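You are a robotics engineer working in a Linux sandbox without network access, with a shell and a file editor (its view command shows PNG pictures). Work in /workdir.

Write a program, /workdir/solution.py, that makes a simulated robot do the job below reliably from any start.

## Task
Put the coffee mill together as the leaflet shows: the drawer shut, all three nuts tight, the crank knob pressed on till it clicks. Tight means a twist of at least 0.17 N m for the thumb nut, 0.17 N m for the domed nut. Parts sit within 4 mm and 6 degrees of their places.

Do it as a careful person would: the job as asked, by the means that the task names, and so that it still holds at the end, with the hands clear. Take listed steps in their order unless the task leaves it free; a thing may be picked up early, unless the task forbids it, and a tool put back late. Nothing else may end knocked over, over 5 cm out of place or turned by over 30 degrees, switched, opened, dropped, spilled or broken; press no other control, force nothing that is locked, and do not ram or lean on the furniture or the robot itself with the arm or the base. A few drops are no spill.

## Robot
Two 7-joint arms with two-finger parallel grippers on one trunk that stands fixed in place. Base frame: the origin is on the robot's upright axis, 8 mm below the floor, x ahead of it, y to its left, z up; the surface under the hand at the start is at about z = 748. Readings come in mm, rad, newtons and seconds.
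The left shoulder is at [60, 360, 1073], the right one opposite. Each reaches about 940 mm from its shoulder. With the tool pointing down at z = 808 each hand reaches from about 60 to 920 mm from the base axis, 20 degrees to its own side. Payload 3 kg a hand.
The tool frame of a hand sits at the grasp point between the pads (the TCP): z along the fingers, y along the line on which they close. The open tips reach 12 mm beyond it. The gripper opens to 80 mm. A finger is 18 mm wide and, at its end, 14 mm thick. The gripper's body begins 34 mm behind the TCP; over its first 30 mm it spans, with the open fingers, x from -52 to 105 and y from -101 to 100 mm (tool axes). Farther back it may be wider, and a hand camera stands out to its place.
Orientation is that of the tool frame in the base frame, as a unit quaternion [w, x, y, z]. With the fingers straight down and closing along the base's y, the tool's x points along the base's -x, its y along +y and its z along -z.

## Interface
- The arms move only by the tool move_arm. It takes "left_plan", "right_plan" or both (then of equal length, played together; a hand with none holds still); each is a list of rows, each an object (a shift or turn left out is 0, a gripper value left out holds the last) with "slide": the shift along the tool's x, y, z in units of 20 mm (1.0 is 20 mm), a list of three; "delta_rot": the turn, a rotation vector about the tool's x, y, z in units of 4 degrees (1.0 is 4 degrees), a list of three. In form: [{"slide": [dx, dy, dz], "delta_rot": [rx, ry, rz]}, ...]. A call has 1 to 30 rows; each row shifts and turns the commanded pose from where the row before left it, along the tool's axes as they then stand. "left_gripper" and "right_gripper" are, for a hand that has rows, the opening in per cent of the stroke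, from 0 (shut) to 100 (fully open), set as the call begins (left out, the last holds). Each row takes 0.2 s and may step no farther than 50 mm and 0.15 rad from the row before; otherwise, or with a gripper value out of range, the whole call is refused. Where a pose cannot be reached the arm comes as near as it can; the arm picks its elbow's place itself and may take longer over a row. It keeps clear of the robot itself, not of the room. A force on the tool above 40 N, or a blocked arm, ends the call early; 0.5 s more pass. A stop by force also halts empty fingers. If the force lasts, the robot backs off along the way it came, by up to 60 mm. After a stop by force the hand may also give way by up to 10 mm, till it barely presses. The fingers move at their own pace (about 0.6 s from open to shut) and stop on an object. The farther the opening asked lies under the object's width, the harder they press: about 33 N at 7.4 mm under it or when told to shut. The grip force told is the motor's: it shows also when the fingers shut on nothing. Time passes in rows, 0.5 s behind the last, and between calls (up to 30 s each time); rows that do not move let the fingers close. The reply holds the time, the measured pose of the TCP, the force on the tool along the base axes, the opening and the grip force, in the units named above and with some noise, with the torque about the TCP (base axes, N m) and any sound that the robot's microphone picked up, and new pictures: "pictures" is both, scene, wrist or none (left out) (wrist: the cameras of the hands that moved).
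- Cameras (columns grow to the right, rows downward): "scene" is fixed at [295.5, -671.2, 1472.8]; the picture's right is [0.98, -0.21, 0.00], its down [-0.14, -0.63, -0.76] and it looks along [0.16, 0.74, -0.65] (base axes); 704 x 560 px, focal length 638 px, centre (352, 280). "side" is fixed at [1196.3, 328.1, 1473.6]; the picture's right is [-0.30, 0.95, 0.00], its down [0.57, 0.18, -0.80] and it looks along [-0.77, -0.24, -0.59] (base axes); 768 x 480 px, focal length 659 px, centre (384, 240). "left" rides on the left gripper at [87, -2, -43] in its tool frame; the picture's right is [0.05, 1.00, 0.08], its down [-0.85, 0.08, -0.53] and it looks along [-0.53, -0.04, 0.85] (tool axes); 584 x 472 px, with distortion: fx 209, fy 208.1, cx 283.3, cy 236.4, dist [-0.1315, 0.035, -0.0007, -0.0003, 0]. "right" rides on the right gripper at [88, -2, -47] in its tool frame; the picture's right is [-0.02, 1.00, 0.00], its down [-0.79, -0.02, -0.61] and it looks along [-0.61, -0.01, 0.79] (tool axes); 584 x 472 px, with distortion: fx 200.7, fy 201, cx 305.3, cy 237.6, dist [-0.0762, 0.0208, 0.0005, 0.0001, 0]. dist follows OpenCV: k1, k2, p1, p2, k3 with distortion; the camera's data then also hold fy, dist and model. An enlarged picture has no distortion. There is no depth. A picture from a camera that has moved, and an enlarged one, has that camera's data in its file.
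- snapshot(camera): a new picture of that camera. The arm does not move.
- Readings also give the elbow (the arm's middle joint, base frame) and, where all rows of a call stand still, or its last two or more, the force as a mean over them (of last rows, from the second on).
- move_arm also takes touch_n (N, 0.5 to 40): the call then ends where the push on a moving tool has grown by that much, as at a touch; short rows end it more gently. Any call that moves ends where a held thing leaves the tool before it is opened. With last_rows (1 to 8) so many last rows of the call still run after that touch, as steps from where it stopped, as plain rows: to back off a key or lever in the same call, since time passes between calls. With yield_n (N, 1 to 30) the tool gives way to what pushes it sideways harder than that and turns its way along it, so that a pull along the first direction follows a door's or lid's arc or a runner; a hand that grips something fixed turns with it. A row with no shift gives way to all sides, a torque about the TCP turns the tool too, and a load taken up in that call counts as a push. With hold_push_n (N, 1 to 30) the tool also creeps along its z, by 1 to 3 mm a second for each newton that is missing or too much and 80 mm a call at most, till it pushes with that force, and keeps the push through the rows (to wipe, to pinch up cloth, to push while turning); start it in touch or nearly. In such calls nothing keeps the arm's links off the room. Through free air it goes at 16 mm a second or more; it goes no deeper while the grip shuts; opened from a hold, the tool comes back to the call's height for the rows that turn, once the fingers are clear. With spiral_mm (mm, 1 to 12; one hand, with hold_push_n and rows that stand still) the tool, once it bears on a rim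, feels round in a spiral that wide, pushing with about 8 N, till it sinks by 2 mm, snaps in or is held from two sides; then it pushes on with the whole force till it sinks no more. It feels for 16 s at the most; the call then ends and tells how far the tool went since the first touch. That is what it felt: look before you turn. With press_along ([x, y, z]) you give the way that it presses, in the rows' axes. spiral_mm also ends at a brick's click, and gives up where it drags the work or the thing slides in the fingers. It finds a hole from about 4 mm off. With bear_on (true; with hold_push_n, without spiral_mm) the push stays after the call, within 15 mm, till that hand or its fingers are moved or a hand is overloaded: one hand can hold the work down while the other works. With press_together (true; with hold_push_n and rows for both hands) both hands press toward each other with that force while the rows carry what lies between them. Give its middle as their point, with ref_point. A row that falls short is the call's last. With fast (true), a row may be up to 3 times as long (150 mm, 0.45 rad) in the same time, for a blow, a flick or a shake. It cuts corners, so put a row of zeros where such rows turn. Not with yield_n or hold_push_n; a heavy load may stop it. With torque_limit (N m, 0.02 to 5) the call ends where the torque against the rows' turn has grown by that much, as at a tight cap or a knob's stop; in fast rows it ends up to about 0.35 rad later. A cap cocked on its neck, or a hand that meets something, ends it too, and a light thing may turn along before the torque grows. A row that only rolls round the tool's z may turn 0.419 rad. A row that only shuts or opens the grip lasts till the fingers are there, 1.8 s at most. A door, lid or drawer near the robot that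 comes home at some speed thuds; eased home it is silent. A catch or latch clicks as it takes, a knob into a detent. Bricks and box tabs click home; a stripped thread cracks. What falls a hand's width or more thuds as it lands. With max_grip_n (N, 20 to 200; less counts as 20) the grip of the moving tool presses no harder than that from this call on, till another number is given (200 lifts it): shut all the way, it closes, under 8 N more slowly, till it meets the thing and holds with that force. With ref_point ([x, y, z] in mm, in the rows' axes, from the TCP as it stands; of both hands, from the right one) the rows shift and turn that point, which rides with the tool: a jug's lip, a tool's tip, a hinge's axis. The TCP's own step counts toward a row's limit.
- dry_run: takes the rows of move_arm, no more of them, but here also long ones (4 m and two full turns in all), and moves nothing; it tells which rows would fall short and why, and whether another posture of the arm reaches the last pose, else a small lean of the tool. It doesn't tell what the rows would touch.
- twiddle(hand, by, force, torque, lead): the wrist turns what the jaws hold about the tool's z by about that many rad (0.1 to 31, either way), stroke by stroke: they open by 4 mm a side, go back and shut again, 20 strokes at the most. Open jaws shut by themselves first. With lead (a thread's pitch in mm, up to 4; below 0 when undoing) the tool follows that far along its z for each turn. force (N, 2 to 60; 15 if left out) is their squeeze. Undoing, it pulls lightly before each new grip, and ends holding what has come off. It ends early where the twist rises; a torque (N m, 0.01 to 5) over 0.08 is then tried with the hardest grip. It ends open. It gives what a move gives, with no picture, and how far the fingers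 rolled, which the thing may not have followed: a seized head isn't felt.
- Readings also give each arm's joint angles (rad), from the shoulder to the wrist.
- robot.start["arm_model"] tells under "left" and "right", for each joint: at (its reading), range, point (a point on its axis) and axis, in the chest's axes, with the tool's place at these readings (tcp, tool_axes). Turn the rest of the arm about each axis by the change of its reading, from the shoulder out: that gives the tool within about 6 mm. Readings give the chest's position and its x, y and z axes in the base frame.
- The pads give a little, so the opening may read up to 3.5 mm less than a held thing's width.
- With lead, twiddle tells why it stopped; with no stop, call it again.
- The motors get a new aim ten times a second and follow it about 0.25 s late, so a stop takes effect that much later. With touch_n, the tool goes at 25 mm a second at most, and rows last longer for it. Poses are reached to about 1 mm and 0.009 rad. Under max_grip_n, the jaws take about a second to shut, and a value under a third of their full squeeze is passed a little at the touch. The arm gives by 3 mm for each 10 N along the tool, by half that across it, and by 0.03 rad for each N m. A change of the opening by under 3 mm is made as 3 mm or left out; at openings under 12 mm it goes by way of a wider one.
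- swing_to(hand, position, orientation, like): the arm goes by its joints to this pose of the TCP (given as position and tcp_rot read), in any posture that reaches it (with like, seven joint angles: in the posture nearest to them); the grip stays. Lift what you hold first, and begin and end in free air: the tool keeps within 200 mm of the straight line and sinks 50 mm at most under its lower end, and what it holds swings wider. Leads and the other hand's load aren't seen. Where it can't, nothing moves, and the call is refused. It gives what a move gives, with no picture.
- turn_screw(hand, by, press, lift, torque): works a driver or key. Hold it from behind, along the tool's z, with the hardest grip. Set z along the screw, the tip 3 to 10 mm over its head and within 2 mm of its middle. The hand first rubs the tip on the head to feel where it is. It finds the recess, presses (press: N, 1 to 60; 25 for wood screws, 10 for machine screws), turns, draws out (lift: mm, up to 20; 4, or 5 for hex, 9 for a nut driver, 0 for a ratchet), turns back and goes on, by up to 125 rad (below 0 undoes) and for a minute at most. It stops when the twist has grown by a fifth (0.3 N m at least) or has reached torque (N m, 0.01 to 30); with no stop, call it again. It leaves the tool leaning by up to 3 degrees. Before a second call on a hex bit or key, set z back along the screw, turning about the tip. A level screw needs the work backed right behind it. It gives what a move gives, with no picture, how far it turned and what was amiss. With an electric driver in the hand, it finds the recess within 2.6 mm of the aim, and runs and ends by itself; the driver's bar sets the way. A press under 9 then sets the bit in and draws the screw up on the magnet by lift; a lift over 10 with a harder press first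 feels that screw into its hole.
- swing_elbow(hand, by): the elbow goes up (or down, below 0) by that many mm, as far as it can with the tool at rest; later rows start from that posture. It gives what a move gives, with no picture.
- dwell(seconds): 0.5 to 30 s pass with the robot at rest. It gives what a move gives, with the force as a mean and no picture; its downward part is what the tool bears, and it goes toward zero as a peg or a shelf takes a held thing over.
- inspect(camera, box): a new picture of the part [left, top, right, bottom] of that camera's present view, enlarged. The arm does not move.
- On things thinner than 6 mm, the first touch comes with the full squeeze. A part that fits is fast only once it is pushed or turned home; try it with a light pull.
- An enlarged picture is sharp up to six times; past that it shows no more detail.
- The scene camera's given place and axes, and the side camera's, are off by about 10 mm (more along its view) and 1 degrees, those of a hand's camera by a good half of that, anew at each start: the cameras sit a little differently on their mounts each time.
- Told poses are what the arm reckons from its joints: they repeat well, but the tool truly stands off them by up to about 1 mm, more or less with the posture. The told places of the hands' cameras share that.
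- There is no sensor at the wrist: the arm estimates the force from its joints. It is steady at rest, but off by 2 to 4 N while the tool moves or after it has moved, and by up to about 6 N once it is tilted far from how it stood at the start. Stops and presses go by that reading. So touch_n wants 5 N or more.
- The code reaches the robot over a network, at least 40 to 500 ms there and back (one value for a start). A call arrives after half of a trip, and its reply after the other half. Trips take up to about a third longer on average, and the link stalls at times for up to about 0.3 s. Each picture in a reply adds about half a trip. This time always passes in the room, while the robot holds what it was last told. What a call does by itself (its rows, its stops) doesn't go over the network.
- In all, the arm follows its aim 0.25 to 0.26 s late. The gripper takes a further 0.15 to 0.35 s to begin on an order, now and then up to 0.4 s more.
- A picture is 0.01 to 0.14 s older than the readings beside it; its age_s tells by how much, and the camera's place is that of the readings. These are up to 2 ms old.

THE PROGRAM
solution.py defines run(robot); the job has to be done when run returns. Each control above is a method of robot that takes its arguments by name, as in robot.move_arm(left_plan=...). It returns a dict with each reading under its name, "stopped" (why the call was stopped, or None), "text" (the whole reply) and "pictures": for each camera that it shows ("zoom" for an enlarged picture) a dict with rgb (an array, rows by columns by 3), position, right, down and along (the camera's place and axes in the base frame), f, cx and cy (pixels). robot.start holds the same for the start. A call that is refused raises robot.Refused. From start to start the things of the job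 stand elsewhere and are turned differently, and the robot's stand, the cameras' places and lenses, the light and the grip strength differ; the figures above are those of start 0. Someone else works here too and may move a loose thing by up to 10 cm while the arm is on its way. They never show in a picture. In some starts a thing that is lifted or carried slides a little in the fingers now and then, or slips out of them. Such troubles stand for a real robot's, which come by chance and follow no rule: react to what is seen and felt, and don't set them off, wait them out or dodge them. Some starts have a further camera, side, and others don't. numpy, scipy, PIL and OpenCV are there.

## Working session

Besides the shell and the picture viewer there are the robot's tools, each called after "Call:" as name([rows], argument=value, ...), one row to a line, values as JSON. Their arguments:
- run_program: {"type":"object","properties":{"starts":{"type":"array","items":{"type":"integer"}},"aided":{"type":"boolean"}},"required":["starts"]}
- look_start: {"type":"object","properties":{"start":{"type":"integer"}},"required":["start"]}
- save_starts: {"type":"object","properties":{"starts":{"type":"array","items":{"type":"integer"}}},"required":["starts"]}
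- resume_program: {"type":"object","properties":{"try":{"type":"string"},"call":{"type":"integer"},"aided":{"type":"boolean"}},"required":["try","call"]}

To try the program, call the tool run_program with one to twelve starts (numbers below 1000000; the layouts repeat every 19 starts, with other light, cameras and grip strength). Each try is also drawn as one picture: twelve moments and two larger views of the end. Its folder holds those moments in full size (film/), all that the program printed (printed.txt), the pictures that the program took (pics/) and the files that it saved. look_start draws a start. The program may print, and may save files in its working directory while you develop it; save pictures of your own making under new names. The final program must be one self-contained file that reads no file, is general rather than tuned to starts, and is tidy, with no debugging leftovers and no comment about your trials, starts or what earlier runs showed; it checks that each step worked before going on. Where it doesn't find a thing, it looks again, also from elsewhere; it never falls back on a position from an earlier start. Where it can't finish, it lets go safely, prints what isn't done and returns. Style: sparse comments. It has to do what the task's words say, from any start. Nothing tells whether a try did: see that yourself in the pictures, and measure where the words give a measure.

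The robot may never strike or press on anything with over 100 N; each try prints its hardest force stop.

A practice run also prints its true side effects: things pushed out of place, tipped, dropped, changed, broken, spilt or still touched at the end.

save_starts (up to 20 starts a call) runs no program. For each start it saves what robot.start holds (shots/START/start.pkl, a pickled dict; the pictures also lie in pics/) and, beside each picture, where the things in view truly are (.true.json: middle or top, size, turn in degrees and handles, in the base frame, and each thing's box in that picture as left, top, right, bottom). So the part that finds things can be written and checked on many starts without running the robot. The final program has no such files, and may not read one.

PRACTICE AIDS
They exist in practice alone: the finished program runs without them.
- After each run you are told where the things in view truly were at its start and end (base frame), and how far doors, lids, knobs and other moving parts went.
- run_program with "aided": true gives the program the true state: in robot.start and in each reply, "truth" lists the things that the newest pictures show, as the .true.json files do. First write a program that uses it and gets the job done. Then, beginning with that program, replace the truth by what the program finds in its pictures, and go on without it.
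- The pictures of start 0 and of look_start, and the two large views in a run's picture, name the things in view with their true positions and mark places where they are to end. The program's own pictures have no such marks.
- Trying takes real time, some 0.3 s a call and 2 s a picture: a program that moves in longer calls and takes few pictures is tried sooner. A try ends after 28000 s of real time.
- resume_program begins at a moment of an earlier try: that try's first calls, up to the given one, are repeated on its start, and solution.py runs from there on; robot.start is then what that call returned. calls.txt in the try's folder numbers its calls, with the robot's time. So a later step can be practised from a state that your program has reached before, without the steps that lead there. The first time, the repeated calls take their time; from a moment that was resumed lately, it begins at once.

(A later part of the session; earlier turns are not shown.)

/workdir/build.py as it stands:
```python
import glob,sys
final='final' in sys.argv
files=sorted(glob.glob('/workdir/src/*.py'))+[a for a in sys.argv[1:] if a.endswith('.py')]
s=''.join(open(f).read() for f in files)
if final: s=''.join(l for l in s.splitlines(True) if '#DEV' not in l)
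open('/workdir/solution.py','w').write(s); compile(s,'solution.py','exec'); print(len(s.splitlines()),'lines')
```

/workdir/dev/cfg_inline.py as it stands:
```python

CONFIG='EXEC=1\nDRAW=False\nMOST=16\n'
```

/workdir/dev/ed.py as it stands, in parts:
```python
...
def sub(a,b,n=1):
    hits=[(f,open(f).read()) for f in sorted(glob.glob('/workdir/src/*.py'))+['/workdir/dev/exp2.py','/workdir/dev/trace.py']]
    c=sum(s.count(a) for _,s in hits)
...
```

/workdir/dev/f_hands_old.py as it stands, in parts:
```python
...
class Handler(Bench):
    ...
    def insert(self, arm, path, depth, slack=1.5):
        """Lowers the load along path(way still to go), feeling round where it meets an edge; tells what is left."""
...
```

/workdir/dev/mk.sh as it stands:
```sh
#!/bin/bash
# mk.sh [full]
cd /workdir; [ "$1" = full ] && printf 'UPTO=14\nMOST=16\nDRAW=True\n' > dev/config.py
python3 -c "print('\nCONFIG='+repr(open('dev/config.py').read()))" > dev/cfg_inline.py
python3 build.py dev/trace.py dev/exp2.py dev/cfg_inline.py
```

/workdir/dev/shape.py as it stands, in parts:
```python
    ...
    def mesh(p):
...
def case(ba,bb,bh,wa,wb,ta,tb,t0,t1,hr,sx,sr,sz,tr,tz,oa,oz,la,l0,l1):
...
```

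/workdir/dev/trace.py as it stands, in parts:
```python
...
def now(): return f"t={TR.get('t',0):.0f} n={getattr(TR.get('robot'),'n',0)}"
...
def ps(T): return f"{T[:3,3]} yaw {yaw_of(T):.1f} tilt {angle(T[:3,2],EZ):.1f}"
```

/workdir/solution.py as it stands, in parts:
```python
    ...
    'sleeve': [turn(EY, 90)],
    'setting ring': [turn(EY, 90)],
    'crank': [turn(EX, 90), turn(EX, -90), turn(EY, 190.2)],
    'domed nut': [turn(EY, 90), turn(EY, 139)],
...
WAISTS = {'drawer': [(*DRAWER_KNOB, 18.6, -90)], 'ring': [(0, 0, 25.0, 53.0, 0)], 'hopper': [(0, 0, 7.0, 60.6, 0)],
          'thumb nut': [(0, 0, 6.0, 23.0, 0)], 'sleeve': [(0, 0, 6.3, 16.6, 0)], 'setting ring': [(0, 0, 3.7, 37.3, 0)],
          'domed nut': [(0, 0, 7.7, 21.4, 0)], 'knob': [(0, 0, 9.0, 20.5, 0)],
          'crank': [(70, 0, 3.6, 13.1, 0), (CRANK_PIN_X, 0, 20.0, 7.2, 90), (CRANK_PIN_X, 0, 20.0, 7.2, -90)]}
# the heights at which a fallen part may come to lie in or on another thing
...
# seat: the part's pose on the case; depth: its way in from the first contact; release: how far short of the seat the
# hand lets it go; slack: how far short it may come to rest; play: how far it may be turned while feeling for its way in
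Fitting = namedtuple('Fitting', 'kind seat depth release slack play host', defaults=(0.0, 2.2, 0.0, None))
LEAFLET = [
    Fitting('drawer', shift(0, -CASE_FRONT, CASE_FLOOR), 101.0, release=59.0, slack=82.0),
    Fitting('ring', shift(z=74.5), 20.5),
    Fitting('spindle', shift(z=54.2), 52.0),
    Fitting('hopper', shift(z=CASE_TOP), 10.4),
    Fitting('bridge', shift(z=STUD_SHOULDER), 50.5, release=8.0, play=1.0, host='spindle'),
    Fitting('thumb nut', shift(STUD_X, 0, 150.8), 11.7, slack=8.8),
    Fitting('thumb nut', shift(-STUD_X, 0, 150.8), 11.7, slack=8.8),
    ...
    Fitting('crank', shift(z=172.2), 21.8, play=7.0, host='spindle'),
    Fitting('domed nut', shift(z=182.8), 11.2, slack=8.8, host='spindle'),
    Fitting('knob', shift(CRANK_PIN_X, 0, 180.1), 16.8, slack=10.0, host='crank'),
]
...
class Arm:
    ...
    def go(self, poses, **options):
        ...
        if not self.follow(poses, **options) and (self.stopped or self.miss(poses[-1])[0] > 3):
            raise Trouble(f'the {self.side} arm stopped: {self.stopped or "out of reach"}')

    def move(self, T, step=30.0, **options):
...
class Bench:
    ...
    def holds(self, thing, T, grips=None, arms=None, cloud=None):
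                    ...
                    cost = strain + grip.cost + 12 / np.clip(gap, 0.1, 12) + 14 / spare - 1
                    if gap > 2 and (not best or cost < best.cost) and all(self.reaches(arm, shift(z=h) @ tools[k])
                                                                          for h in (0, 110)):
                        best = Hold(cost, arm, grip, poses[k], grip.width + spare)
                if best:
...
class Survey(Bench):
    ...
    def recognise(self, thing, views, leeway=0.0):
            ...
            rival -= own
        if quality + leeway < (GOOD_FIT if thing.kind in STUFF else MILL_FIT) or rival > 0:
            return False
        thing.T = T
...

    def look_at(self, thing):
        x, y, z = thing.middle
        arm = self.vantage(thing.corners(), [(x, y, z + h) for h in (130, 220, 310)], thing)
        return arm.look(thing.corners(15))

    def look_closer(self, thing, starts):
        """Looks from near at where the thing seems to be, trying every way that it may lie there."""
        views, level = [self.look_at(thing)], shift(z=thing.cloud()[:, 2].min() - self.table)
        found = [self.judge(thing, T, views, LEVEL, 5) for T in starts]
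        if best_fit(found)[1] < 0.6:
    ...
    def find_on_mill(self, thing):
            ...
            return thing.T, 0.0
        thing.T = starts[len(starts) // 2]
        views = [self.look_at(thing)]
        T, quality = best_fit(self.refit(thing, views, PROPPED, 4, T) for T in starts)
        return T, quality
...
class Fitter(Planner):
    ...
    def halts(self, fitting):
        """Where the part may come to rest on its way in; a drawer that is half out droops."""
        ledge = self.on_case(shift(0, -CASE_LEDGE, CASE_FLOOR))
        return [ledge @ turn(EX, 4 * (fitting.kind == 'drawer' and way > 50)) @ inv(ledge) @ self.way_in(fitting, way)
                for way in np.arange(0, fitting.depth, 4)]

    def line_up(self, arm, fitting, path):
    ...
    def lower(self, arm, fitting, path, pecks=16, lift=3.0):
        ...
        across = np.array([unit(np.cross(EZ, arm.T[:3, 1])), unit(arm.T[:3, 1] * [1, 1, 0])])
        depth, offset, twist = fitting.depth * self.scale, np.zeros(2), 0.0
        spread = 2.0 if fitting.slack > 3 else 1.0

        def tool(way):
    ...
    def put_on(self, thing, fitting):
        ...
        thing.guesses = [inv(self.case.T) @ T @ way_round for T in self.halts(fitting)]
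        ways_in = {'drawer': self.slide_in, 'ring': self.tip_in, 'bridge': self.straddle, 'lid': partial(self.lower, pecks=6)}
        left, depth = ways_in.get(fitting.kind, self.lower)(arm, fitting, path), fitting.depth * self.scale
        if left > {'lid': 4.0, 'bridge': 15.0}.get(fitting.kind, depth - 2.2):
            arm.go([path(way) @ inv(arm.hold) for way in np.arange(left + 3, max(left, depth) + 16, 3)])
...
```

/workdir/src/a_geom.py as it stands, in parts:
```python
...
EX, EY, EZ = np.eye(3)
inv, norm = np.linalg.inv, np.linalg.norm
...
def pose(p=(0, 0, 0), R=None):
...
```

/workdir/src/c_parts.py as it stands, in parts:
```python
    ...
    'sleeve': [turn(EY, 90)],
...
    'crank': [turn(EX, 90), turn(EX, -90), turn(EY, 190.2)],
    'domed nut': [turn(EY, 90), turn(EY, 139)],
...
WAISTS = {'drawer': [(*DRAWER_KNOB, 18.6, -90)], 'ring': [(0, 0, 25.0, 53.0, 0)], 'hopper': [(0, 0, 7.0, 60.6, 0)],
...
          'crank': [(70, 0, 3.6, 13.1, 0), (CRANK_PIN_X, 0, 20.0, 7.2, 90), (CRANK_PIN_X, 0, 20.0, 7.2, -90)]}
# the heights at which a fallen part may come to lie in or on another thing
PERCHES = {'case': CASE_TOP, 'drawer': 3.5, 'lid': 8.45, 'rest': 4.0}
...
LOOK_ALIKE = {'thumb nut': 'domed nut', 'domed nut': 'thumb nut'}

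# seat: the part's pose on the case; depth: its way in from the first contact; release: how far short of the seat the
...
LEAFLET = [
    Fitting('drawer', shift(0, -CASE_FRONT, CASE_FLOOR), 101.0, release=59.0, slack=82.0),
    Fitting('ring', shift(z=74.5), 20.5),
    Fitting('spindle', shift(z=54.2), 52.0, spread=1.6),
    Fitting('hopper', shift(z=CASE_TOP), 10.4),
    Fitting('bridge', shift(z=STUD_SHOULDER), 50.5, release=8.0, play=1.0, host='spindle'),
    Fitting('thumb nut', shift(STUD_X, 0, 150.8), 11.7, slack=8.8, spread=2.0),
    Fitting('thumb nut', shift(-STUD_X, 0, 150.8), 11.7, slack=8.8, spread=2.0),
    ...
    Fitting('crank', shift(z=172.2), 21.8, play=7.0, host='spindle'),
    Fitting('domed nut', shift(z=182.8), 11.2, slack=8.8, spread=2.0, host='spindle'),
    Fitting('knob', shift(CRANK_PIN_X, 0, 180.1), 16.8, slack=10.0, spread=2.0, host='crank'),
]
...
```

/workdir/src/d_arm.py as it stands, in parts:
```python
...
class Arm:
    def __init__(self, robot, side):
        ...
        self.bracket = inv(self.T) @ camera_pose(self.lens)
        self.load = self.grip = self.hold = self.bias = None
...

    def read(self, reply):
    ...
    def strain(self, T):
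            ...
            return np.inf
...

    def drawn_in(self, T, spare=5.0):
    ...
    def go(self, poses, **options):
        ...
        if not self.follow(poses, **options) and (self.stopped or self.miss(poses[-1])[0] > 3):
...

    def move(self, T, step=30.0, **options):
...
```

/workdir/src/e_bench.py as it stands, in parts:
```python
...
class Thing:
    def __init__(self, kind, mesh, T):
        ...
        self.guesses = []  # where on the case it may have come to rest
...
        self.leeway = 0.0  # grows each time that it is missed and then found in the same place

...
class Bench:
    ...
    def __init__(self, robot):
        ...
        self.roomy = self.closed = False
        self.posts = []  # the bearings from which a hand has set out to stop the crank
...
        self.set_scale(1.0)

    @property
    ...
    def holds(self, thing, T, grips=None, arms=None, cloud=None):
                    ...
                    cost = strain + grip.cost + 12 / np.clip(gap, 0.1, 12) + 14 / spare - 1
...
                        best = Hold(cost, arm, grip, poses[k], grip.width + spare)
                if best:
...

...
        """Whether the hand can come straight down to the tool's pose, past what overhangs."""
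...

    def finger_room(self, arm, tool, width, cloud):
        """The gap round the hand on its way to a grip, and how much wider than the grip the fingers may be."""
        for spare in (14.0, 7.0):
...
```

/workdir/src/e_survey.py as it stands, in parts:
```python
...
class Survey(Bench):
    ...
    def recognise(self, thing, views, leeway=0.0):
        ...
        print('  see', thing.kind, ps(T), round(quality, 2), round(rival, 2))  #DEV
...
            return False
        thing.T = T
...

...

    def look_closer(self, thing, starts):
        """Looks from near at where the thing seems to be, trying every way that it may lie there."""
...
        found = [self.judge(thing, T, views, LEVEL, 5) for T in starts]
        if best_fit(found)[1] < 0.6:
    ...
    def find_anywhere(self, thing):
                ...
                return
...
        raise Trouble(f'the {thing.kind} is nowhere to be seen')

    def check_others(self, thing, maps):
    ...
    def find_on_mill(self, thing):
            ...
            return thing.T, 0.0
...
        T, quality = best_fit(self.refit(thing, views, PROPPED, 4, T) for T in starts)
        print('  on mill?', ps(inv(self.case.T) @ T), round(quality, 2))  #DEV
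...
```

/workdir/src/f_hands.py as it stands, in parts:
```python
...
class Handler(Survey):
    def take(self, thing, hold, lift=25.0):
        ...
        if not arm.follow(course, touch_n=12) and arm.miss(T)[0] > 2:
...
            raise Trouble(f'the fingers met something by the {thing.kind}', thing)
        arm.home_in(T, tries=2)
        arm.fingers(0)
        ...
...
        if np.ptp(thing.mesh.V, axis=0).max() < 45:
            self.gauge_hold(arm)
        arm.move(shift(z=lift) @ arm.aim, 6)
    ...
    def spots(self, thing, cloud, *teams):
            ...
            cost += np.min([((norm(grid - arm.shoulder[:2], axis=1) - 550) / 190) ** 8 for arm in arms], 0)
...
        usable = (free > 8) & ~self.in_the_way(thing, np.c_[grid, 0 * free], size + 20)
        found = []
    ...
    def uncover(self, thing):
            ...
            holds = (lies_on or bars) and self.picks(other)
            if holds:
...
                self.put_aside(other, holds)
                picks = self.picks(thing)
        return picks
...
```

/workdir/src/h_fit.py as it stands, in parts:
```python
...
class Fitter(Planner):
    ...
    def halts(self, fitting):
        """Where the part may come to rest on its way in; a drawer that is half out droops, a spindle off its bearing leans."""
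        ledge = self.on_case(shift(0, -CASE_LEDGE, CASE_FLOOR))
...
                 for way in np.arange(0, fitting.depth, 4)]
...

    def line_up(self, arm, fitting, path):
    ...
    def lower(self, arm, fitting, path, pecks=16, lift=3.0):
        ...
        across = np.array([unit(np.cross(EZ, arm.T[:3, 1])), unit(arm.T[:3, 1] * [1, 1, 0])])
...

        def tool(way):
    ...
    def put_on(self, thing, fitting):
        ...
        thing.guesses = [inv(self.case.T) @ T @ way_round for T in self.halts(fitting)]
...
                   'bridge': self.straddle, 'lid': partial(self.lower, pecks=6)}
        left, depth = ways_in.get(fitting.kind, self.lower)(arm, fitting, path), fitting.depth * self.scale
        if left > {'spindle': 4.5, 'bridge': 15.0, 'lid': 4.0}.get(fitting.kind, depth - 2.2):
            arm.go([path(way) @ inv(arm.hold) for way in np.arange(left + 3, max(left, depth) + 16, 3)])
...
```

View /workdir/v/a.png

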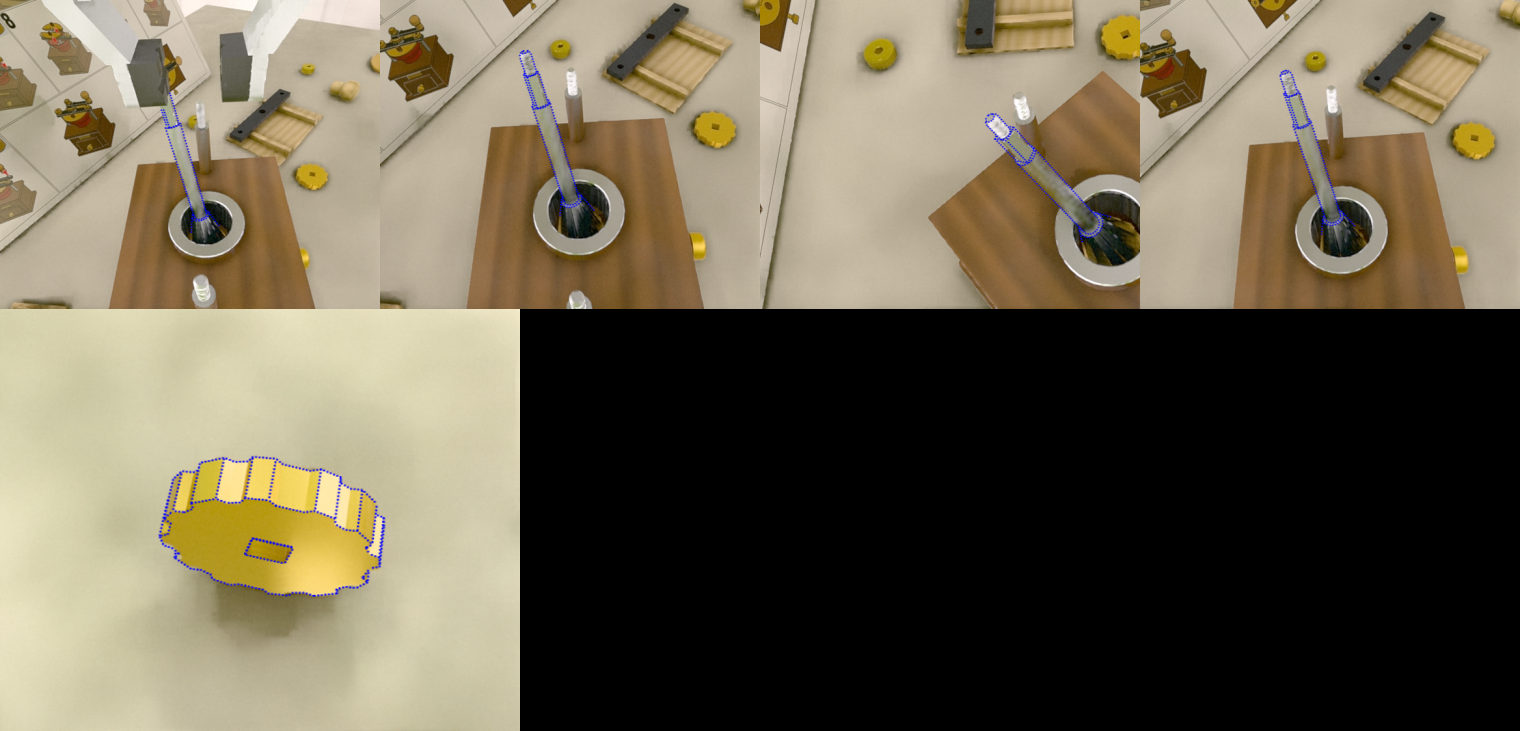

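```bash
cd /workdir && cat dev/ed.py && cat > /tmp/e.py <<'E'
import sys; sys.path.insert(0,'/workdir/dev'); from ed import *
# overhangs
sub("""                    if gap > 2 and (not best or cost < best.cost) and all(self.reaches(arm, shift(z=h) @ tools[k])
                                                                          for h in (0, 110)):
""","""                    if gap > 2 and (not best or cost < best.cost) and self.comes_down(arm, tools[k], grip.width + spare, cloud):
""")
sub("""    def finger_room(self, arm, tool, width, cloud):
""","""    def comes_down(self, arm, tool, opening, cloud):
        \"\"\"Whether the hand can come straight down to the tool's pose, past what overhangs.\"\"\"
        boxes, above = hand_boxes(opening), drawn_back(tool, 20)
        high = cloud[cloud[:, 2] > max(self.table + 130, above[2, 3])]
        return (all(box_gap(boxes, shift(z=h) @ above, high, 6) > 5 for h in range(15, 190, 15))
                and all(self.reaches(arm, shift(z=h) @ tool) for h in (0, 110)))

    def finger_room(self, arm, tool, width, cloud):
""")
# bumps
sub("""        self.load = self.grip = self.hold = self.bias = None
""","""        self.load = self.grip = self.hold = self.bias = None
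        self.bumps = []  # poses in which the hand was stopped
""")
sub("""        return (twist / 100) ** 4 + ((span - 460) / 215) ** 8 + lean / 8
""","""        bumps = sum(norm((B - T)[:2, 3]) < 40 and norm((B - T)[:3, :3]) < 0.5 for B in self.bumps)
        return (twist / 100) ** 4 + ((span - 460) / 215) ** 8 + lean / 8 + 5 * bumps
""")
sub("""            raise Trouble(f'the {self.side} arm stopped: {self.stopped or "out of reach"}')
""","""            why = (self.stopped or 'out of reach').split(';')[0].split(': ')[-1]
            self.bumps += [] if 'left the tool' in why else [self.T]
            raise Trouble(f'the {self.side} arm stopped: {why}')
""")
sub("""            raise Trouble(f'the fingers met something by the {thing.kind}', thing)
""","""            arm.bumps.append(T)
            raise Trouble(f'the fingers met something by the {thing.kind}', thing)
""")
# setting ring on edge
sub("""    'setting ring': [turn(EY, 90)],
""","""    'setting ring': [turn(EY, 90) @ turn(EZ, roll) for roll in (0, 10, 20)],
""")
sub("""          'thumb nut': [(0, 0, 6.0, 23.0, 0)], 'sleeve': [(0, 0, 6.3, 16.6, 0)], 'setting ring': [(0, 0, 3.7, 37.3, 0)],
          'domed nut': [(0, 0, 7.7, 21.4, 0)], 'knob': [(0, 0, 9.0, 20.5, 0)],
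""","""          'thumb nut': [(0, 0, 6.0, 23.0, 0)], 'sleeve': [(0, 0, 6.3, 16.6, 0)], 'domed nut': [(0, 0, 7.7, 21.4, 0)],
          'setting ring': [(0, 0, 3.7, 37.3, yaw) for yaw in (0, 30, 60)], 'knob': [(0, 0, 9.0, 20.5, 0)],
""")
sub("""        self.posts = []  # the bearings from which a hand has set out to stop the crank
""","""        self.posts = []  # the bearings from which a hand has set out to stop the crank
        self.fruitless = 0  # searches of the whole table since a thing was last taken
""")
sub("""        if quality + leeway < (GOOD_FIT if thing.kind in STUFF else MILL_FIT) or rival > 0:
""","""        if quality + leeway + 0.03 * min(self.fruitless, 4) < (GOOD_FIT if thing.kind in STUFF else MILL_FIT) or rival > 0:
""")
sub("""        raise Trouble(f'the {thing.kind} is nowhere to be seen')
""","""        self.fruitless += 1
        raise Trouble(f'the {thing.kind} is nowhere to be seen')
""")
sub("""        if np.ptp(thing.mesh.V, axis=0).max() < 45:
""","""        self.fruitless = 0
        if np.ptp(thing.mesh.V, axis=0).max() < 45:
""")
# put aside, away from what it bars
sub("""        self.leeway = 0.0  # grows""","""        self.barred = ()  # places from which it has kept a hand
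        self.leeway = 0.0  # grows""")
sub("""        usable = (free > 8)""","""        for p in thing.barred:
            cost += np.maximum(230 - norm(grid - p[:2], axis=1), 0) / 10
        usable = (free > 8)""")
sub("""            if holds:
                self.put_aside(other, holds)
""","""            if holds:
                other.barred += (thing.middle,)
                self.put_aside(other, holds)
""")
# spindle
sub("""# hand lets it go; slack: how far short it may come to rest; play: how far it may be turned while feeling for its way in
Fitting = namedtuple('Fitting', 'kind seat depth release slack play host', defaults=(0.0, 2.2, 0.0, None))
""","""# hand lets it go; slack: how far short it may come to rest; spread, play: how widely it is shifted and turned while
# feeling for its way in; host: what it is threaded onto
Fitting = namedtuple('Fitting', 'kind seat depth release slack spread play host', defaults=(0.0, 2.2, 1.0, 0.0, None))
""")
sub("Fitting('spindle', shift(z=54.2), 52.0)","Fitting('spindle', shift(z=54.2), 52.0, spread=1.6)")
sub("11.7, slack=8.8)","11.7, slack=8.8, spread=2.0)",2)
sub("11.2, slack=8.8, host","11.2, slack=8.8, spread=2.0, host")
sub("16.8, slack=10.0, host","16.8, slack=10.0, spread=2.0, host")
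sub("""        depth, offset, twist = fitting.depth * self.scale, np.zeros(2), 0.0
        spread = 2.0 if fitting.slack > 3 else 1.0
""","""        depth, spread, offset, twist = fitting.depth * self.scale, fitting.spread, np.zeros(2), 0.0
""")
sub("""        ways_in = {'drawer': self.slide_in, 'ring': self.tip_in, 'bridge': self.straddle, 'lid': partial(self.lower, pecks=6)}
""","""        ways_in = {'drawer': self.slide_in, 'ring': self.tip_in, 'spindle': partial(self.lower, pecks=32),
                   'bridge': self.straddle, 'lid': partial(self.lower, pecks=6)}
""")
sub("{'lid': 4.0, 'bridge': 15.0}","{'spindle': 4.5, 'bridge': 15.0, 'lid': 4.0}")
sub("""        \"\"\"Where the part may come to rest on its way in; a drawer that is half out droops.\"\"\"
        ledge = self.on_case(shift(0, -CASE_LEDGE, CASE_FLOOR))
        return [ledge @ turn(EX, 4 * (fitting.kind == 'drawer' and way > 50)) @ inv(ledge) @ self.way_in(fitting, way)
                for way in np.arange(0, fitting.depth, 4)]
""","""        \"\"\"Where the part may come to rest on its way in; a drawer that is half out droops, a spindle off its bearing leans.\"\"\"
        ledge = self.on_case(shift(0, -CASE_LEDGE, CASE_FLOOR))
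        poses = [ledge @ turn(EX, 4 * (fitting.kind == 'drawer' and way > 50)) @ inv(ledge) @ self.way_in(fitting, way)
                 for way in np.arange(0, fitting.depth, 4)]
        if fitting.kind == 'spindle':
            poses += [self.on_case(turn(EZ, yaw) @ LEANING_SPINDLE) for yaw in range(0, 360, 9)]
        return poses
""")
sub("""LOOK_ALIKE = {""","""LEANING_SPINDLE = shift(-5.4, 0, 61.6) @ turn(EY, 22.5)
LOOK_ALIKE = {""")
sub("""        thing.T = starts[len(starts) // 2]
        views = [self.look_at(thing)]
""","""        points = np.vstack([apply(T, thing.mesh.corners()) for T in starts])
        views = [self.look_at(thing, block(*np.c_[points.min(0), points.max(0)].ravel()))]
""")
sub("""    def look_at(self, thing):
        x, y, z = thing.middle
        arm = self.vantage(thing.corners(), [(x, y, z + h) for h in (130, 220, 310)], thing)
        return arm.look(thing.corners(15))
""","""    def look_at(self, thing, space):
        x, y, z = space.corners().mean(0)
        arm = self.vantage(space.corners(), [(x, y, z + h) for h in (130, 220, 310)], thing)
        return arm.look(space.corners(15))
""")
sub("""        views, level = [self.look_at(thing)], shift(z=thing.cloud()[:, 2].min() - self.table)
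""","""        views, level = [self.look_at(thing, thing.mesh.moved(thing.T))], shift(z=thing.cloud()[:, 2].min() - self.table)
""")
E
python3 /tmp/e.py; grep -n "look_at(" src/*.py; sed -n 60,164p src/a_geom.py
```

```text
import glob
def cut(f,a,b,new):
    p="/workdir/src/"+f; s=open(p).read(); i=s.index(a); j=s.index(b,i) if b else len(s); open(p,"w").write(s[:i]+new+s[j:])
def sub(a,b,n=1):
    hits=[(f,open(f).read()) for f in sorted(glob.glob('/workdir/src/*.py'))+['/workdir/dev/exp2.py','/workdir/dev/trace.py']]
    c=sum(s.count(a) for _,s in hits)
    assert c==n,(c,a)
    for f,s in hits:
        if a in s: open(f,'w').write(s.replace(a,b))
src/e_survey.py:218:    def look_at(self, thing, space):
src/e_survey.py:225:        views, level = [self.look_at(thing, thing.mesh.moved(thing.T))], shift(z=thing.cloud()[:, 2].min() - self.table)
src/e_survey.py:350:        views = [self.look_at(thing, block(*np.c_[points.min(0), points.max(0)].ravel()))]
    return np.degrees(np.arctan2(T[1, 0], T[0, 0]))


def angle(a, b):
    return np.degrees(np.arccos(np.clip(unit(a) @ unit(b), -1, 1)))


def nudge(T, d):
    """T shifted by d[:3] and turned about its own origin by d[3:] (degrees), in base axes."""
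    return pose(T[:3, 3] + d[:3], rot(np.radians(d[3:6])) @ T[:3, :3])


# ---------------------------------------------------------------- meshes

class Mesh:
    """Triangles, and the edges between them that can show in a picture."""

    def __init__(self, vertices, triangles):
        self.V, self.F = np.asarray(vertices, float), np.asarray(triangles, int)
        self.sketches, self._edges, self._cloud = {}, None, None

    def __add__(self, other):
        return Mesh(np.vstack([self.V, other.V]), np.vstack([self.F, other.F + len(self.V)]))

    def moved(self, T):
        return Mesh(apply(T, self.V), self.F)

    def scaled(self, factor):
        return Mesh(self.V * factor, self.F)

    def box(self, margin=0.0):
        return np.c_[self.V.min(0) - margin, self.V.max(0) + margin].reshape(1, 6)

    def corners(self, margin=0.0):
        return block(*self.box(margin)[0]).V

    def cloud(self):
        """Points spread over the surface."""
        if self._cloud is None:
            spacing = np.clip(np.ptp(self.V, axis=0).max() / 32, 3.0, 12.0)
            points = [self.V]
            for a, b, c in self.V[self.F]:
                n = int(max(norm(b - a), norm(c - a), norm(c - b)) / spacing) + 1
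                i, j = np.triu_indices(n + 1)
                points.append(a + np.outer(i / n, b - a) + np.outer((j - i) / n, c - a))
            points = np.vstack(points)
            self._cloud = points[np.unique(np.round(points / spacing), axis=0, return_index=True)[1]]
        return self._cloud

    def edges(self):
        if self._edges is None:
            a, b, c = self.V[self.F].transpose(1, 0, 2)
            normals = unit(np.cross(b - a, c - a))
            pairs = np.sort(np.vstack([self.F[:, [0, 1]], self.F[:, [1, 2]], self.F[:, [2, 0]]]), axis=1)
            order = np.lexsort(pairs.T)
            pairs, face = pairs[order], order % len(self.F)
            twin = np.flatnonzero((pairs[1:] == pairs[:-1]).all(1))
            n1, n2 = normals[face[twin]], normals[face[twin + 1]]
            bend = (n1 * n2).sum(1)
            keep = bend < 0.99999
            self._edges = pairs[twin][keep], n1[keep], n2[keep], bend[keep] < 0.6
        return self._edges


def loft(rings, closed=False):
    """A solid through rings of equally many points; a closed one has a bore instead of caps."""
    n, k = len(rings[0]), len(rings)
    i = np.arange(n)
    j = (i + 1) % n
    V, F = list(rings), []
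    for lo in range(k if closed else k - 1):
        a, b = lo * n, (lo + 1) % k * n
        F += [np.c_[a + i, a + j, b + j], np.c_[a + i, b + j, b + i]]
    if not closed:
        V += [rings[0].mean(0)[None], rings[-1].mean(0)[None]]
        F += [np.c_[0 * i + k * n, j, i], np.c_[0 * i + k * n + 1, (k - 1) * n + i, (k - 1) * n + j]]
    return Mesh(np.vstack(V), np.vstack(F))


def circle(r, z, n=36, phase=0.0):
    a = (np.arange(n) + phase) * 2 * np.pi / n
    return np.c_[r * np.cos(a), r * np.sin(a), np.full(n, float(z))]


def lathe(*profile, closed=False, n=36):
    return loft([circle(r, z, n) for r, z in profile], closed)


def oblong(x0, x1, y0, y1, z):
    return np.array([[x1, y1, z], [x0, y1, z], [x0, y0, z], [x1, y0, z]], float)


def block(x0, x1, y0, y1, z0, z1):
    return loft([oblong(x0, x1, y0, y1, z0), oblong(x0, x1, y0, y1, z1)])


def frame(a, b, z, n=32):
    """n points round a rectangle of half sizes a and b, in step with those of a circle."""
    p = circle(1.0, z, n)
    p[:, :2] *= [a, b] / np.abs(p[:, :2]).max(1, keepdims=True)
    return p


def holed_plate(a, b, r, z0, z1):
    return loft([frame(a, b, z0), frame(a, b, z1), circle(r, z1, 32), circle(r, z0, 32)], closed=True)
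```

```bash
cd /workdir && cat > /tmp/e.py <<'E'
import sys; sys.path.insert(0,'/workdir/dev'); from ed import *
sub("""    def look_at(self, thing, space):
        x, y, z = space.corners().mean(0)
        arm = self.vantage(space.corners(), [(x, y, z + h) for h in (130, 220, 310)], thing)
        return arm.look(space.corners(15))
""","""    def look_at(self, thing, poses):
        corners, wider = (np.vstack([apply(T, thing.mesh.corners(margin)) for T in poses]) for margin in (0, 15))
        x, y, z = corners.mean(0)
        return self.vantage(corners, [(x, y, z + h) for h in (130, 220, 310)], thing).look(wider)
""")
sub("self.look_at(thing, thing.mesh.moved(thing.T))","self.look_at(thing, [thing.T])")
sub("""        points = np.vstack([apply(T, thing.mesh.corners()) for T in starts])
        views = [self.look_at(thing, block(*np.c_[points.min(0), points.max(0)].ravel()))]
""","""        thing.T = starts[len(starts) // 2]
        views = [self.look_at(thing, starts)]
""")
E
python3 /tmp/e.py; cp dev/steps.py dev/steps_nuts.py
cat > dev/config.py <<'E'
import os,glob
EXEC=1
DRAW=False
MOST=12
RES=glob.glob('/workdir/runs/053_start'+os.getcwd().split('start')[-1]+'/state_*')[0][14:-4]
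E
cat > dev/steps.py <<'E'
s=int(os.getcwd().split('start')[-1])
x,y,yaw,k,more,n={130:(562,183,-121,12,1,621),132:(560,-43,-100,10,1,524),135:(600,307,-36,1,2,290),136:(483,368,-42,2,1,232)}[s]
robot.n=n
B.shift_mill(shift(x,y,B.table)@turn(EZ,yaw)); B.closed=True
for f in LEAFLET[:k]:
    t=B.next_part(f); t.T=B.on_case(f.seat); t.seated=True
if s==130:
    B.spin(6); t=B.part('domed nut'); print(ps(t.T))
if s==132:
    t=B.part('setting ring'); t.T[:2,3]=470,120; B.lost.append(t)
if s==135:
    t=B.part('knob'); t.T=pose(np.r_[[482,-66]-t.middle[:2],0])@t.T; B.part('thumb nut').T[:2,3]=313,233
if s==136:
    t=B.part('spindle'); t.T=B.on_case(LEAFLET[2].seat); t.guesses=list(inv(B.case.T)@B.halts(LEAFLET[2])); B.lost.append(t)
B.insist(B.recover)
for f in LEAFLET[k:k+more]: B.insist(B.mount,f)
print('DONE',now())
E
dev/mk.sh
```

```text
2627 lines
```

Call:
resume_program(try="053_start136", call=232)

```text
start 136: the program ran to its end; ended at 1498 s after 606 calls; force stops 0; side effects: none; picture: runs/055_start136/film.png
truly, at the start (base frame, mm): mill case middle [460.0, 325.0, 813.0], turned -102.0 degrees; grounds drawer middle [272.0, 669.0, 756.0], turned 169.0 degrees; burr ring middle [613.0, 344.0, 749.0], turned -152.0 degrees; burr spindle middle [615.0, 576.0, 802.0], turned 170.0 degrees; bean hopper middle [345.0, 489.0, 756.0], turned 49.0 degrees; bridge bar middle [607.0, 143.0, 750.0], turned -83.0 degrees; half lid middle [423.0, -77.0, 745.0], turned 4.0 degrees; half lid middle [552.0, -156.0, 745.0], turned -99.0 degrees; spacer sleeve middle [733.0, 41.0, 739.0], turned -136.0 degrees; setting ring middle [486.0, 189.0, 737.0], turned 119.0 degrees; crank arm middle [327.0, 319.0, 745.0], turned 60.0 degrees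; thumb nut middle [639.0, -32.0, 739.0], turned -95.0 degrees; thumb nut middle [678.0, 218.0, 739.0], turned 165.0 degrees; domed nut middle [357.0, 69.0, 742.0], turned 177.0 degrees; crank knob middle [550.0, 0.0, 747.0], turned -4.0 degrees; spindle holder middle [559.0, 531.0, 744.0], turned -48.0 degrees
truly, at the end (base frame, mm): mill case middle [483.0, 368.0, 813.0], turned -42.0 degrees; grounds drawer middle [469.0, 352.0, 767.0], turned -42.0 degrees; burr ring middle [484.0, 367.0, 823.0], turned -74.0 degrees; burr spindle middle [502.0, 357.0, 858.0], turned 135.0 degrees; bean hopper middle [345.0, 489.0, 756.0], turned 49.0 degrees; bridge bar middle [607.0, 143.0, 750.0], turned -83.0 degrees; half lid middle [423.0, -77.0, 745.0], turned 4.0 degrees; half lid middle [552.0, -156.0, 745.0], turned -99.0 degrees; spacer sleeve middle [733.0, 41.0, 739.0], turned -136.0 degrees; setting ring middle [486.0, 189.0, 737.0], turned 119.0 degrees; crank arm middle [327.0, 319.0, 745.0], turned 60.0 degrees; thumb nut middle [639.0, -32.0, 739.0], turned -95.0 degrees; thumb nut middle [678.0, 218.0, 739.0], turned 165.0 degrees; domed nut middle [357.0, 69.0, 742.0], turned 177.0 degrees; crank knob middle [550.0, 0.0, 747.0], turned -4.0 degrees
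```

Call:
resume_program(try="053_start135", call=290)

```text
start 135: the program ran to its end; ended at 838 s after 180 calls; force stops 0; side effects: the hand isn't clear of wj mill burr; picture: runs/056_start135/film.png
truly, at the start (base frame, mm): mill case middle [587.0, 279.0, 817.0], turned 17.0 degrees; grounds drawer middle [388.0, 633.0, 757.0], turned 137.0 degrees; burr ring middle [619.0, 422.0, 750.0], turned -173.0 degrees; burr spindle middle [583.0, 497.0, 806.0], turned 70.0 degrees; bean hopper middle [303.0, 387.0, 758.0], turned 23.0 degrees; bridge bar middle [615.0, -17.0, 751.0], turned -90.0 degrees; half lid middle [350.0, -90.0, 746.0], turned 45.0 degrees; half lid middle [422.0, 60.0, 746.0], turned -24.0 degrees; spacer sleeve middle [321.0, 90.0, 740.0], turned 125.0 degrees; setting ring middle [372.0, 276.0, 737.0], turned -105.0 degrees; crank arm middle [606.0, -191.0, 746.0], turned -116.0 degrees; thumb nut middle [438.0, 199.0, 740.0], turned -102.0 degrees; thumb nut middle [324.0, -2.0, 740.0], turned -59.0 degrees; domed nut middle [363.0, 184.0, 743.0], turned 23.0 degrees; crank knob middle [617.0, 155.0, 748.0], turned -8.0 degrees; spindle holder middle [506.0, 453.0, 745.0], turned -30.0 degrees
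truly, at the end (base frame, mm): mill case middle [600.0, 307.0, 817.0], turned -36.0 degrees; grounds drawer middle [588.0, 289.0, 769.0], turned -36.0 degrees; burr ring middle [619.0, 422.0, 750.0], turned -173.0 degrees; burr spindle middle [491.0, 616.0, 806.0], turned 90.0 degrees; bean hopper middle [303.0, 387.0, 758.0], turned 23.0 degrees; bridge bar middle [615.0, -17.0, 751.0], turned -90.0 degrees; half lid middle [350.0, -90.0, 746.0], turned 45.0 degrees; half lid middle [422.0, 60.0, 746.0], turned -24.0 degrees; spacer sleeve middle [321.0, 90.0, 740.0], turned 125.0 degrees; setting ring middle [372.0, 276.0, 737.0], turned -105.0 degrees; crank arm middle [606.0, -191.0, 746.0], turned -116.0 degrees; thumb nut middle [313.0, 233.0, 740.0], turned -74.0 degrees; thumb nut middle [324.0, -2.0, 740.0], turned -59.0 degrees; domed nut middle [363.0, 184.0, 743.0], turned 23.0 degrees; crank knob middle [482.0, -66.0, 747.0], turned 96.0 degrees; spindle holder middle [506.0, 453.0, 745.0], turned -30.0 degrees
```

```bash
cd /workdir && grep -v "== saved" runs/055_start136/log.txt | cut -c1-170 | head -90; echo ======; grep -v "== saved" runs/056_start135/log.txt | cut -c1-170 | head -50
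```

```text
   > 472.1 left 3.57 times; it has an f, cx and cy of its own
   > 472.1 right 3.57 times; it has an f, cx and cy of its own
  on mill? [-4.05 -2.19 60.05] yaw 27.1 tilt 22.7 0.54
take spindle left 4.8 lean 23 open 14 t=488 n=245
  see spindle [477.92 369.18 792.95] yaw -14.6 tilt 22.7 0.32 0.0
the spindle is not where it was; trying again
!! TROUBLE t=492 n=247 mount>put_on>fetch>take 
 find spindle [([302.0, 277.0], 0.32), ([391.0, 399.0], 0.31), ([408.0, 417.0], 0.29)]
  see spindle [423.01 312.38 732.89] yaw 36.5 tilt 0.0 0.31 0.0
  see spindle [284.53 239.05 749.36] yaw -123.0 tilt 95.7 0.29 0.0
 find spindle []
  other crank [('[307.05 282.97 745.08] yaw 60.0 tilt 169.8', np.float64(0.39))]
 find spindle [([228.0, 303.0], 0.44), ([227.0, 276.0], 0.39), ([237.0, 253.0], 0.36)]
  see spindle [224.97 302.95 749.36] yaw 104.8 tilt 95.7 0.22 0.0
  see spindle [257.6  134.84 732.95] yaw -4.5 tilt 0.0 0.22 0.0
  see spindle [236.87 252.33 749.34] yaw 104.7 tilt 95.7 0.2 0.0
  see spindle [ 366.97 -351.8   749.37] yaw -76.6 tilt 95.7 0.29 0.0
  see spindle [ 337.7  -177.96  749.35] yaw 105.6 tilt 95.7 0.29 0.0
 find spindle [([382.0, 378.0], 0.43)]
  see spindle [386.57 371.72 764.38] yaw 132.8 tilt 95.7 0.28 0.0
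   > 586.8 right right hand out of reach, approached as far as the arm can: row 1
  elbow right -118 -38 [-0.17 -0.78  0.13  2.57  0.09  1.34 -0.1 ] (np.float64(1.6373001278557637), np.float64(0.16205682887045078))
 find spindle [([611.0, 221.0], 0.41), ([611.0, 68.0], 0.39), ([632.0, 68.0], 0.37)]
  see spindle [634.92  65.44 749.3 ] yaw -81.2 tilt 95.7 0.33 0.0
  see spindle [924.57 659.62 749.35] yaw 108.3 tilt 95.7 0.22 0.0
  see spindle [599.89 360.43 749.37] yaw 30.0 tilt 95.7 0.22 0.0
  see spindle [493.53 260.27 749.37] yaw -128.0 tilt 95.7 0.29 0.0
 find spindle [([597.0, 375.0], 0.42)]
  see spindle [587.15 284.38 843.81] yaw -40.1 tilt 95.7 0.35 0.0
the spindle is nowhere to be seen; trying again
!! TROUBLE t=626 n=333 recover>find_again>find_anywhere 
 find spindle [([301.0, 275.0], 0.27)]
   > 644.0 left left hand out of reach, approached as far as the arm can: row 1
  elbow left 127 74 [-0.17 -0.87  0.27  2.84  0.22  1.16 -0.98] (np.float64(0.5954020103443126), np.float64(0.1478864052048364))
  see spindle [283.71 238.47 749.36] yaw -123.2 tilt 95.7 0.27 0.0
 find spindle []
   > 660.2 left left hand out of reach, approached as far as the arm can: row 1
  elbow left 123 67 [-0.15 -0.62  0.31  2.5   0.19  1.25  0.05] (np.float64(0.7710865963308592), np.float64(0.2806902870644591))
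  other crank [('[306.85 283.14 745.09] yaw 60.8 tilt 169.8', np.float64(0.4))]
 find spindle [([228.0, 303.0], 0.43), ([229.0, 259.0], 0.42), ([286.0, -6.0], 0.35)]
  see spindle [225.24 302.37 749.36] yaw 104.6 tilt 95.7 0.21 0.0
  see spindle [235.02 259.74 749.37] yaw 104.8 tilt 95.7 0.21 0.0
  see spindle [ 189.81 -162.42  749.31] yaw -166.1 tilt 95.7 0.28 0.0
  see spindle [ 214.34 -303.82  749.37] yaw -166.6 tilt 95.7 0.26 0.0
 find spindle [([229.0, 259.0], 0.42)]
  see spindle [307.19 278.49 732.95] yaw 17.1 tilt 0.0 0.23 0.0
 find spindle [([484.0, 265.0], 0.41), ([609.0, 218.0], 0.4), ([630.0, 71.0], 0.39)]
  see spindle [460.76 241.83 749.36] yaw -133.9 tilt 95.7 0.37 0.0
  see spindle [629.76  73.33 749.37] yaw -83.0 tilt 95.7 0.3 0.0
  see spindle [923.99 659.49 749.31] yaw 108.3 tilt 95.7 0.21 0.0
 find spindle []
the spindle is nowhere to be seen; trying again
!! TROUBLE t=758 n=412 recover>find_again>find_anywhere 
 find spindle [([301.0, 276.0], 0.29), ([391.0, 400.0], 0.28)]
  see spindle [274.04 244.14 749.37] yaw -125.7 tilt 95.7 0.24 0.0
 find spindle []
   > 779.0 left left hand out of reach, approached as far as the arm can: row 1
  elbow left 117 36 [-0.16 -0.78  0.13  2.57  0.09  1.34 -0.1 ] (np.float64(0.21804708189397506), np.float64(0.3800558118977625))
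  other crank [('[306.61 283.57 745.09] yaw 60.5 tilt 169.8', np.float64(0.38))]
 find spindle [([228.0, 304.0], 0.43), ([233.0, 253.0], 0.36), ([211.0, -301.0], 0.33)]
  see spindle [225.   304.2  749.36] yaw 104.6 tilt 95.7 0.23 0.0
  see spindle [236.08 254.75 749.33] yaw 104.8 tilt 95.7 0.21 0.0
  see spindle [ 214.77 -307.07  749.37] yaw -165.8 tilt 95.7 0.25 0.0
  see spindle [ 294.48 -247.55  749.35] yaw 23.9 tilt 95.7 0.26 0.0
  see spindle [ 190.02 -164.03  749.29] yaw -166.2 tilt 95.7 0.29 0.0
 find spindle [([228.0, 304.0], 0.43)]
  see spindle [190.26 386.46 749.37] yaw 87.7 tilt 95.7 0.26 0.0
 find spindle [([609.0, 217.0], 0.38), ([483.0, 266.0], 0.37), ([611.0, 68.0], 0.37)]
  see spindle [627.79  73.49 749.4 ] yaw -84.2 tilt 95.7 0.28 0.0
  see spindle [496.18 253.15 749.37] yaw -128.2 tilt 95.7 0.25 0.0
  see spindle [939.97 664.78 749.35] yaw 103.4 tilt 95.7 0.22 0.0
  see spindle [485.24 245.14 751.94] yaw -123.3 tilt 97.3 0.14 0.0
 find spindle []
the spindle is nowhere to be seen; trying again
!! TROUBLE t=896 n=492 recover>find_again>find_anywhere 
 find spindle [([391.0, 400.0], 0.29), ([301.0, 275.0], 0.28)]
   > 917.9 left left hand out of reach, approached as far as the arm can: row 1
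  elbow left 121 57 [-0.16 -0.84  0.21  2.83  0.18  1.15 -0.94] (np.float64(0.5127490632246242), np.float64(0.4906514878676075))
  see spindle [377.16 366.88 732.9 ] yaw 70.9 tilt 0.0 0.24 0.0
 find spindle []
   > 934.5 left left hand out of reach, approached as far as the arm can: row 1
  elbow left 113 33 [ 0.03 -0.6   0.17  2.5   0.09  1.23  0.14] (np.float64(0.6354569499330717), np.float64(0.3437736457600414))
  other crank [('[306.55 283.45 745.09] yaw 60.6 tilt 169.8', np.float64(0.41))]
 find spindle [([229.0, 259.0], 0.41), ([227.0, 275.0], 0.39), ([200.0, -304.0], 0.38)]
   > 950.9 left left hand out of reach, approached as far as the arm can: row 1
  elbow left -129 -65 [-0.76 -0.79 -0.23  2.56 -0.16  1.36 -0.89] (np.float64(1.0587009194605754), np.float64(0.25623408857393887))
  see spindle [230.72 278.22 749.36] yaw 104.7 tilt 95.7 0.23 0.0
  see spindle [ 191.74 -429.9   749.41] yaw -87.6 tilt 95.7 0.2 0.0
  see spindle [ 338.27 -177.87  749.36] yaw 105.3 tilt 95.7 0.28 0.0
  see spindle [225.5  299.59 749.36] yaw 104.9 tilt 95.7 0.22 0.0
======
   > 562.0 left 1.58 times; it has an f, cx and cy of its own
   > 562.0 right 1.58 times; it has an f, cx and cy of its own
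carry spindle to [492.   616.   733.94] yaw 0.0 tilt 0.0
take spindle left 1.0 lean 0 open 14 t=569 n=294
  see spindle [582.48 496.15 733.76] yaw -21.6 tilt 0.0 0.6 0.0
  see spindle [582.15 496.7  733.76] yaw -22.2 tilt 0.0 0.66 0.0
  width 6.7 6.6 36.6 z -0.6
  inhand [ 0.23  0.25 -0.01] yaw -0.1 tilt 0.3 0.65 6.7 vs grip [ 0.14  0.17 -0.3 ] yaw -0.1 tilt 0.1
  set down [-0.84 -0.47 -0.72] yaw -0.1 tilt 0.5
carry ring to [600.   544.   733.73] yaw -30.0 tilt 0.0
take ring left 5.3 lean 26 open 14 t=599 n=311
  see ring [618.93 420.9  733.71] yaw 44.5 tilt 0.0 0.59 0.0
  see ring [619.15 420.85 733.71] yaw 44.3 tilt 0.0 0.19 0.0
the ring is not where it was; trying again
!! TROUBLE t=608 n=315 mount>put_on>fetch>carry>take 
 find ring [([619.0, 422.0], 0.67), ([589.0, 387.0], 0.35), ([624.0, 422.0], 0.33)]
  see ring [618.89 421.52 733.76] yaw -0.7 tilt 0.0 0.65 0.0
carry ring to [600.   544.   733.73] yaw -30.0 tilt 0.0
take ring left 5.3 lean 26 open 14 t=630 n=330
  see ring [619.25 421.18 733.76] yaw 44.2 tilt 0.0 0.59 0.0
  see ring [619.08 420.82 733.76] yaw 44.3 tilt 0.0 -0.12 0.0
the ring is not where it was; trying again
!! TROUBLE t=639 n=334 mount>put_on>fetch>carry>take 
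 find ring [([619.0, 421.0], 0.68), ([623.0, 424.0], 0.38), ([589.0, 387.0], 0.32)]
  see ring [618.9  421.45 733.75] yaw -0.2 tilt 0.0 0.65 0.0
carry ring to [600.   544.   733.73] yaw -30.0 tilt 0.0
take ring left 5.3 lean 26 open 14 t=654 n=347
  see ring [618.67 421.13 733.75] yaw 45.4 tilt 0.0 0.58 0.0
  see ring [618.27 420.92 736.97] yaw 45.5 tilt 0.1 -0.41 0.0
the ring is not where it was; trying again
!! TROUBLE t=663 n=351 mount>put_on>fetch>carry>take 
 find ring [([619.0, 422.0], 0.67), ([623.0, 424.0], 0.39), ([589.0, 387.0], 0.33)]
  see ring [618.8  421.77 733.74] yaw -2.2 tilt 0.0 0.64 0.0
carry ring to [600.   544.   733.73] yaw -30.0 tilt 0.0
take ring left 5.3 lean 26 open 14 t=678 n=364
  see ring [618.88 421.11 733.74] yaw 42.9 tilt 0.0 0.59 0.0
  see ring [618.84 421.18 733.74] yaw 42.7 tilt 0.0 0.11 0.0
the ring is not where it was; trying again
!! TROUBLE t=688 n=368 mount>put_on>fetch>carry>take 
 find ring [([619.0, 421.0], 0.68), ([623.0, 424.0], 0.38), ([588.0, 387.0], 0.32)]
  see ring [618.89 421.66 733.75] yaw 0.6 tilt 0.0 0.64 0.0
carry ring to [600.   544.   733.73] yaw -30.0 tilt 0.0
take ring left 5.4 lean 26 open 14 t=702 n=381
  see ring [618.85 421.13 733.75] yaw 44.7 tilt 0.0 0.58 0.0
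  see ring [618.84 420.7  733.75] yaw 44.5 tilt 0.0 0.11 0.0
the ring is not where it was; trying again
!! TROUBLE t=713 n=385 mount>put_on>fetch>carry>take 
 find ring [([619.0, 421.0], 0.68), ([622.0, 424.0], 0.4), ([588.0, 388.0], 0.3)]
  see ring [618.81 421.56 733.77] yaw 0.2 tilt 0.0 0.64 0.0
carry ring to [600.   544.   733.73] yaw -30.0 tilt 0.0
```

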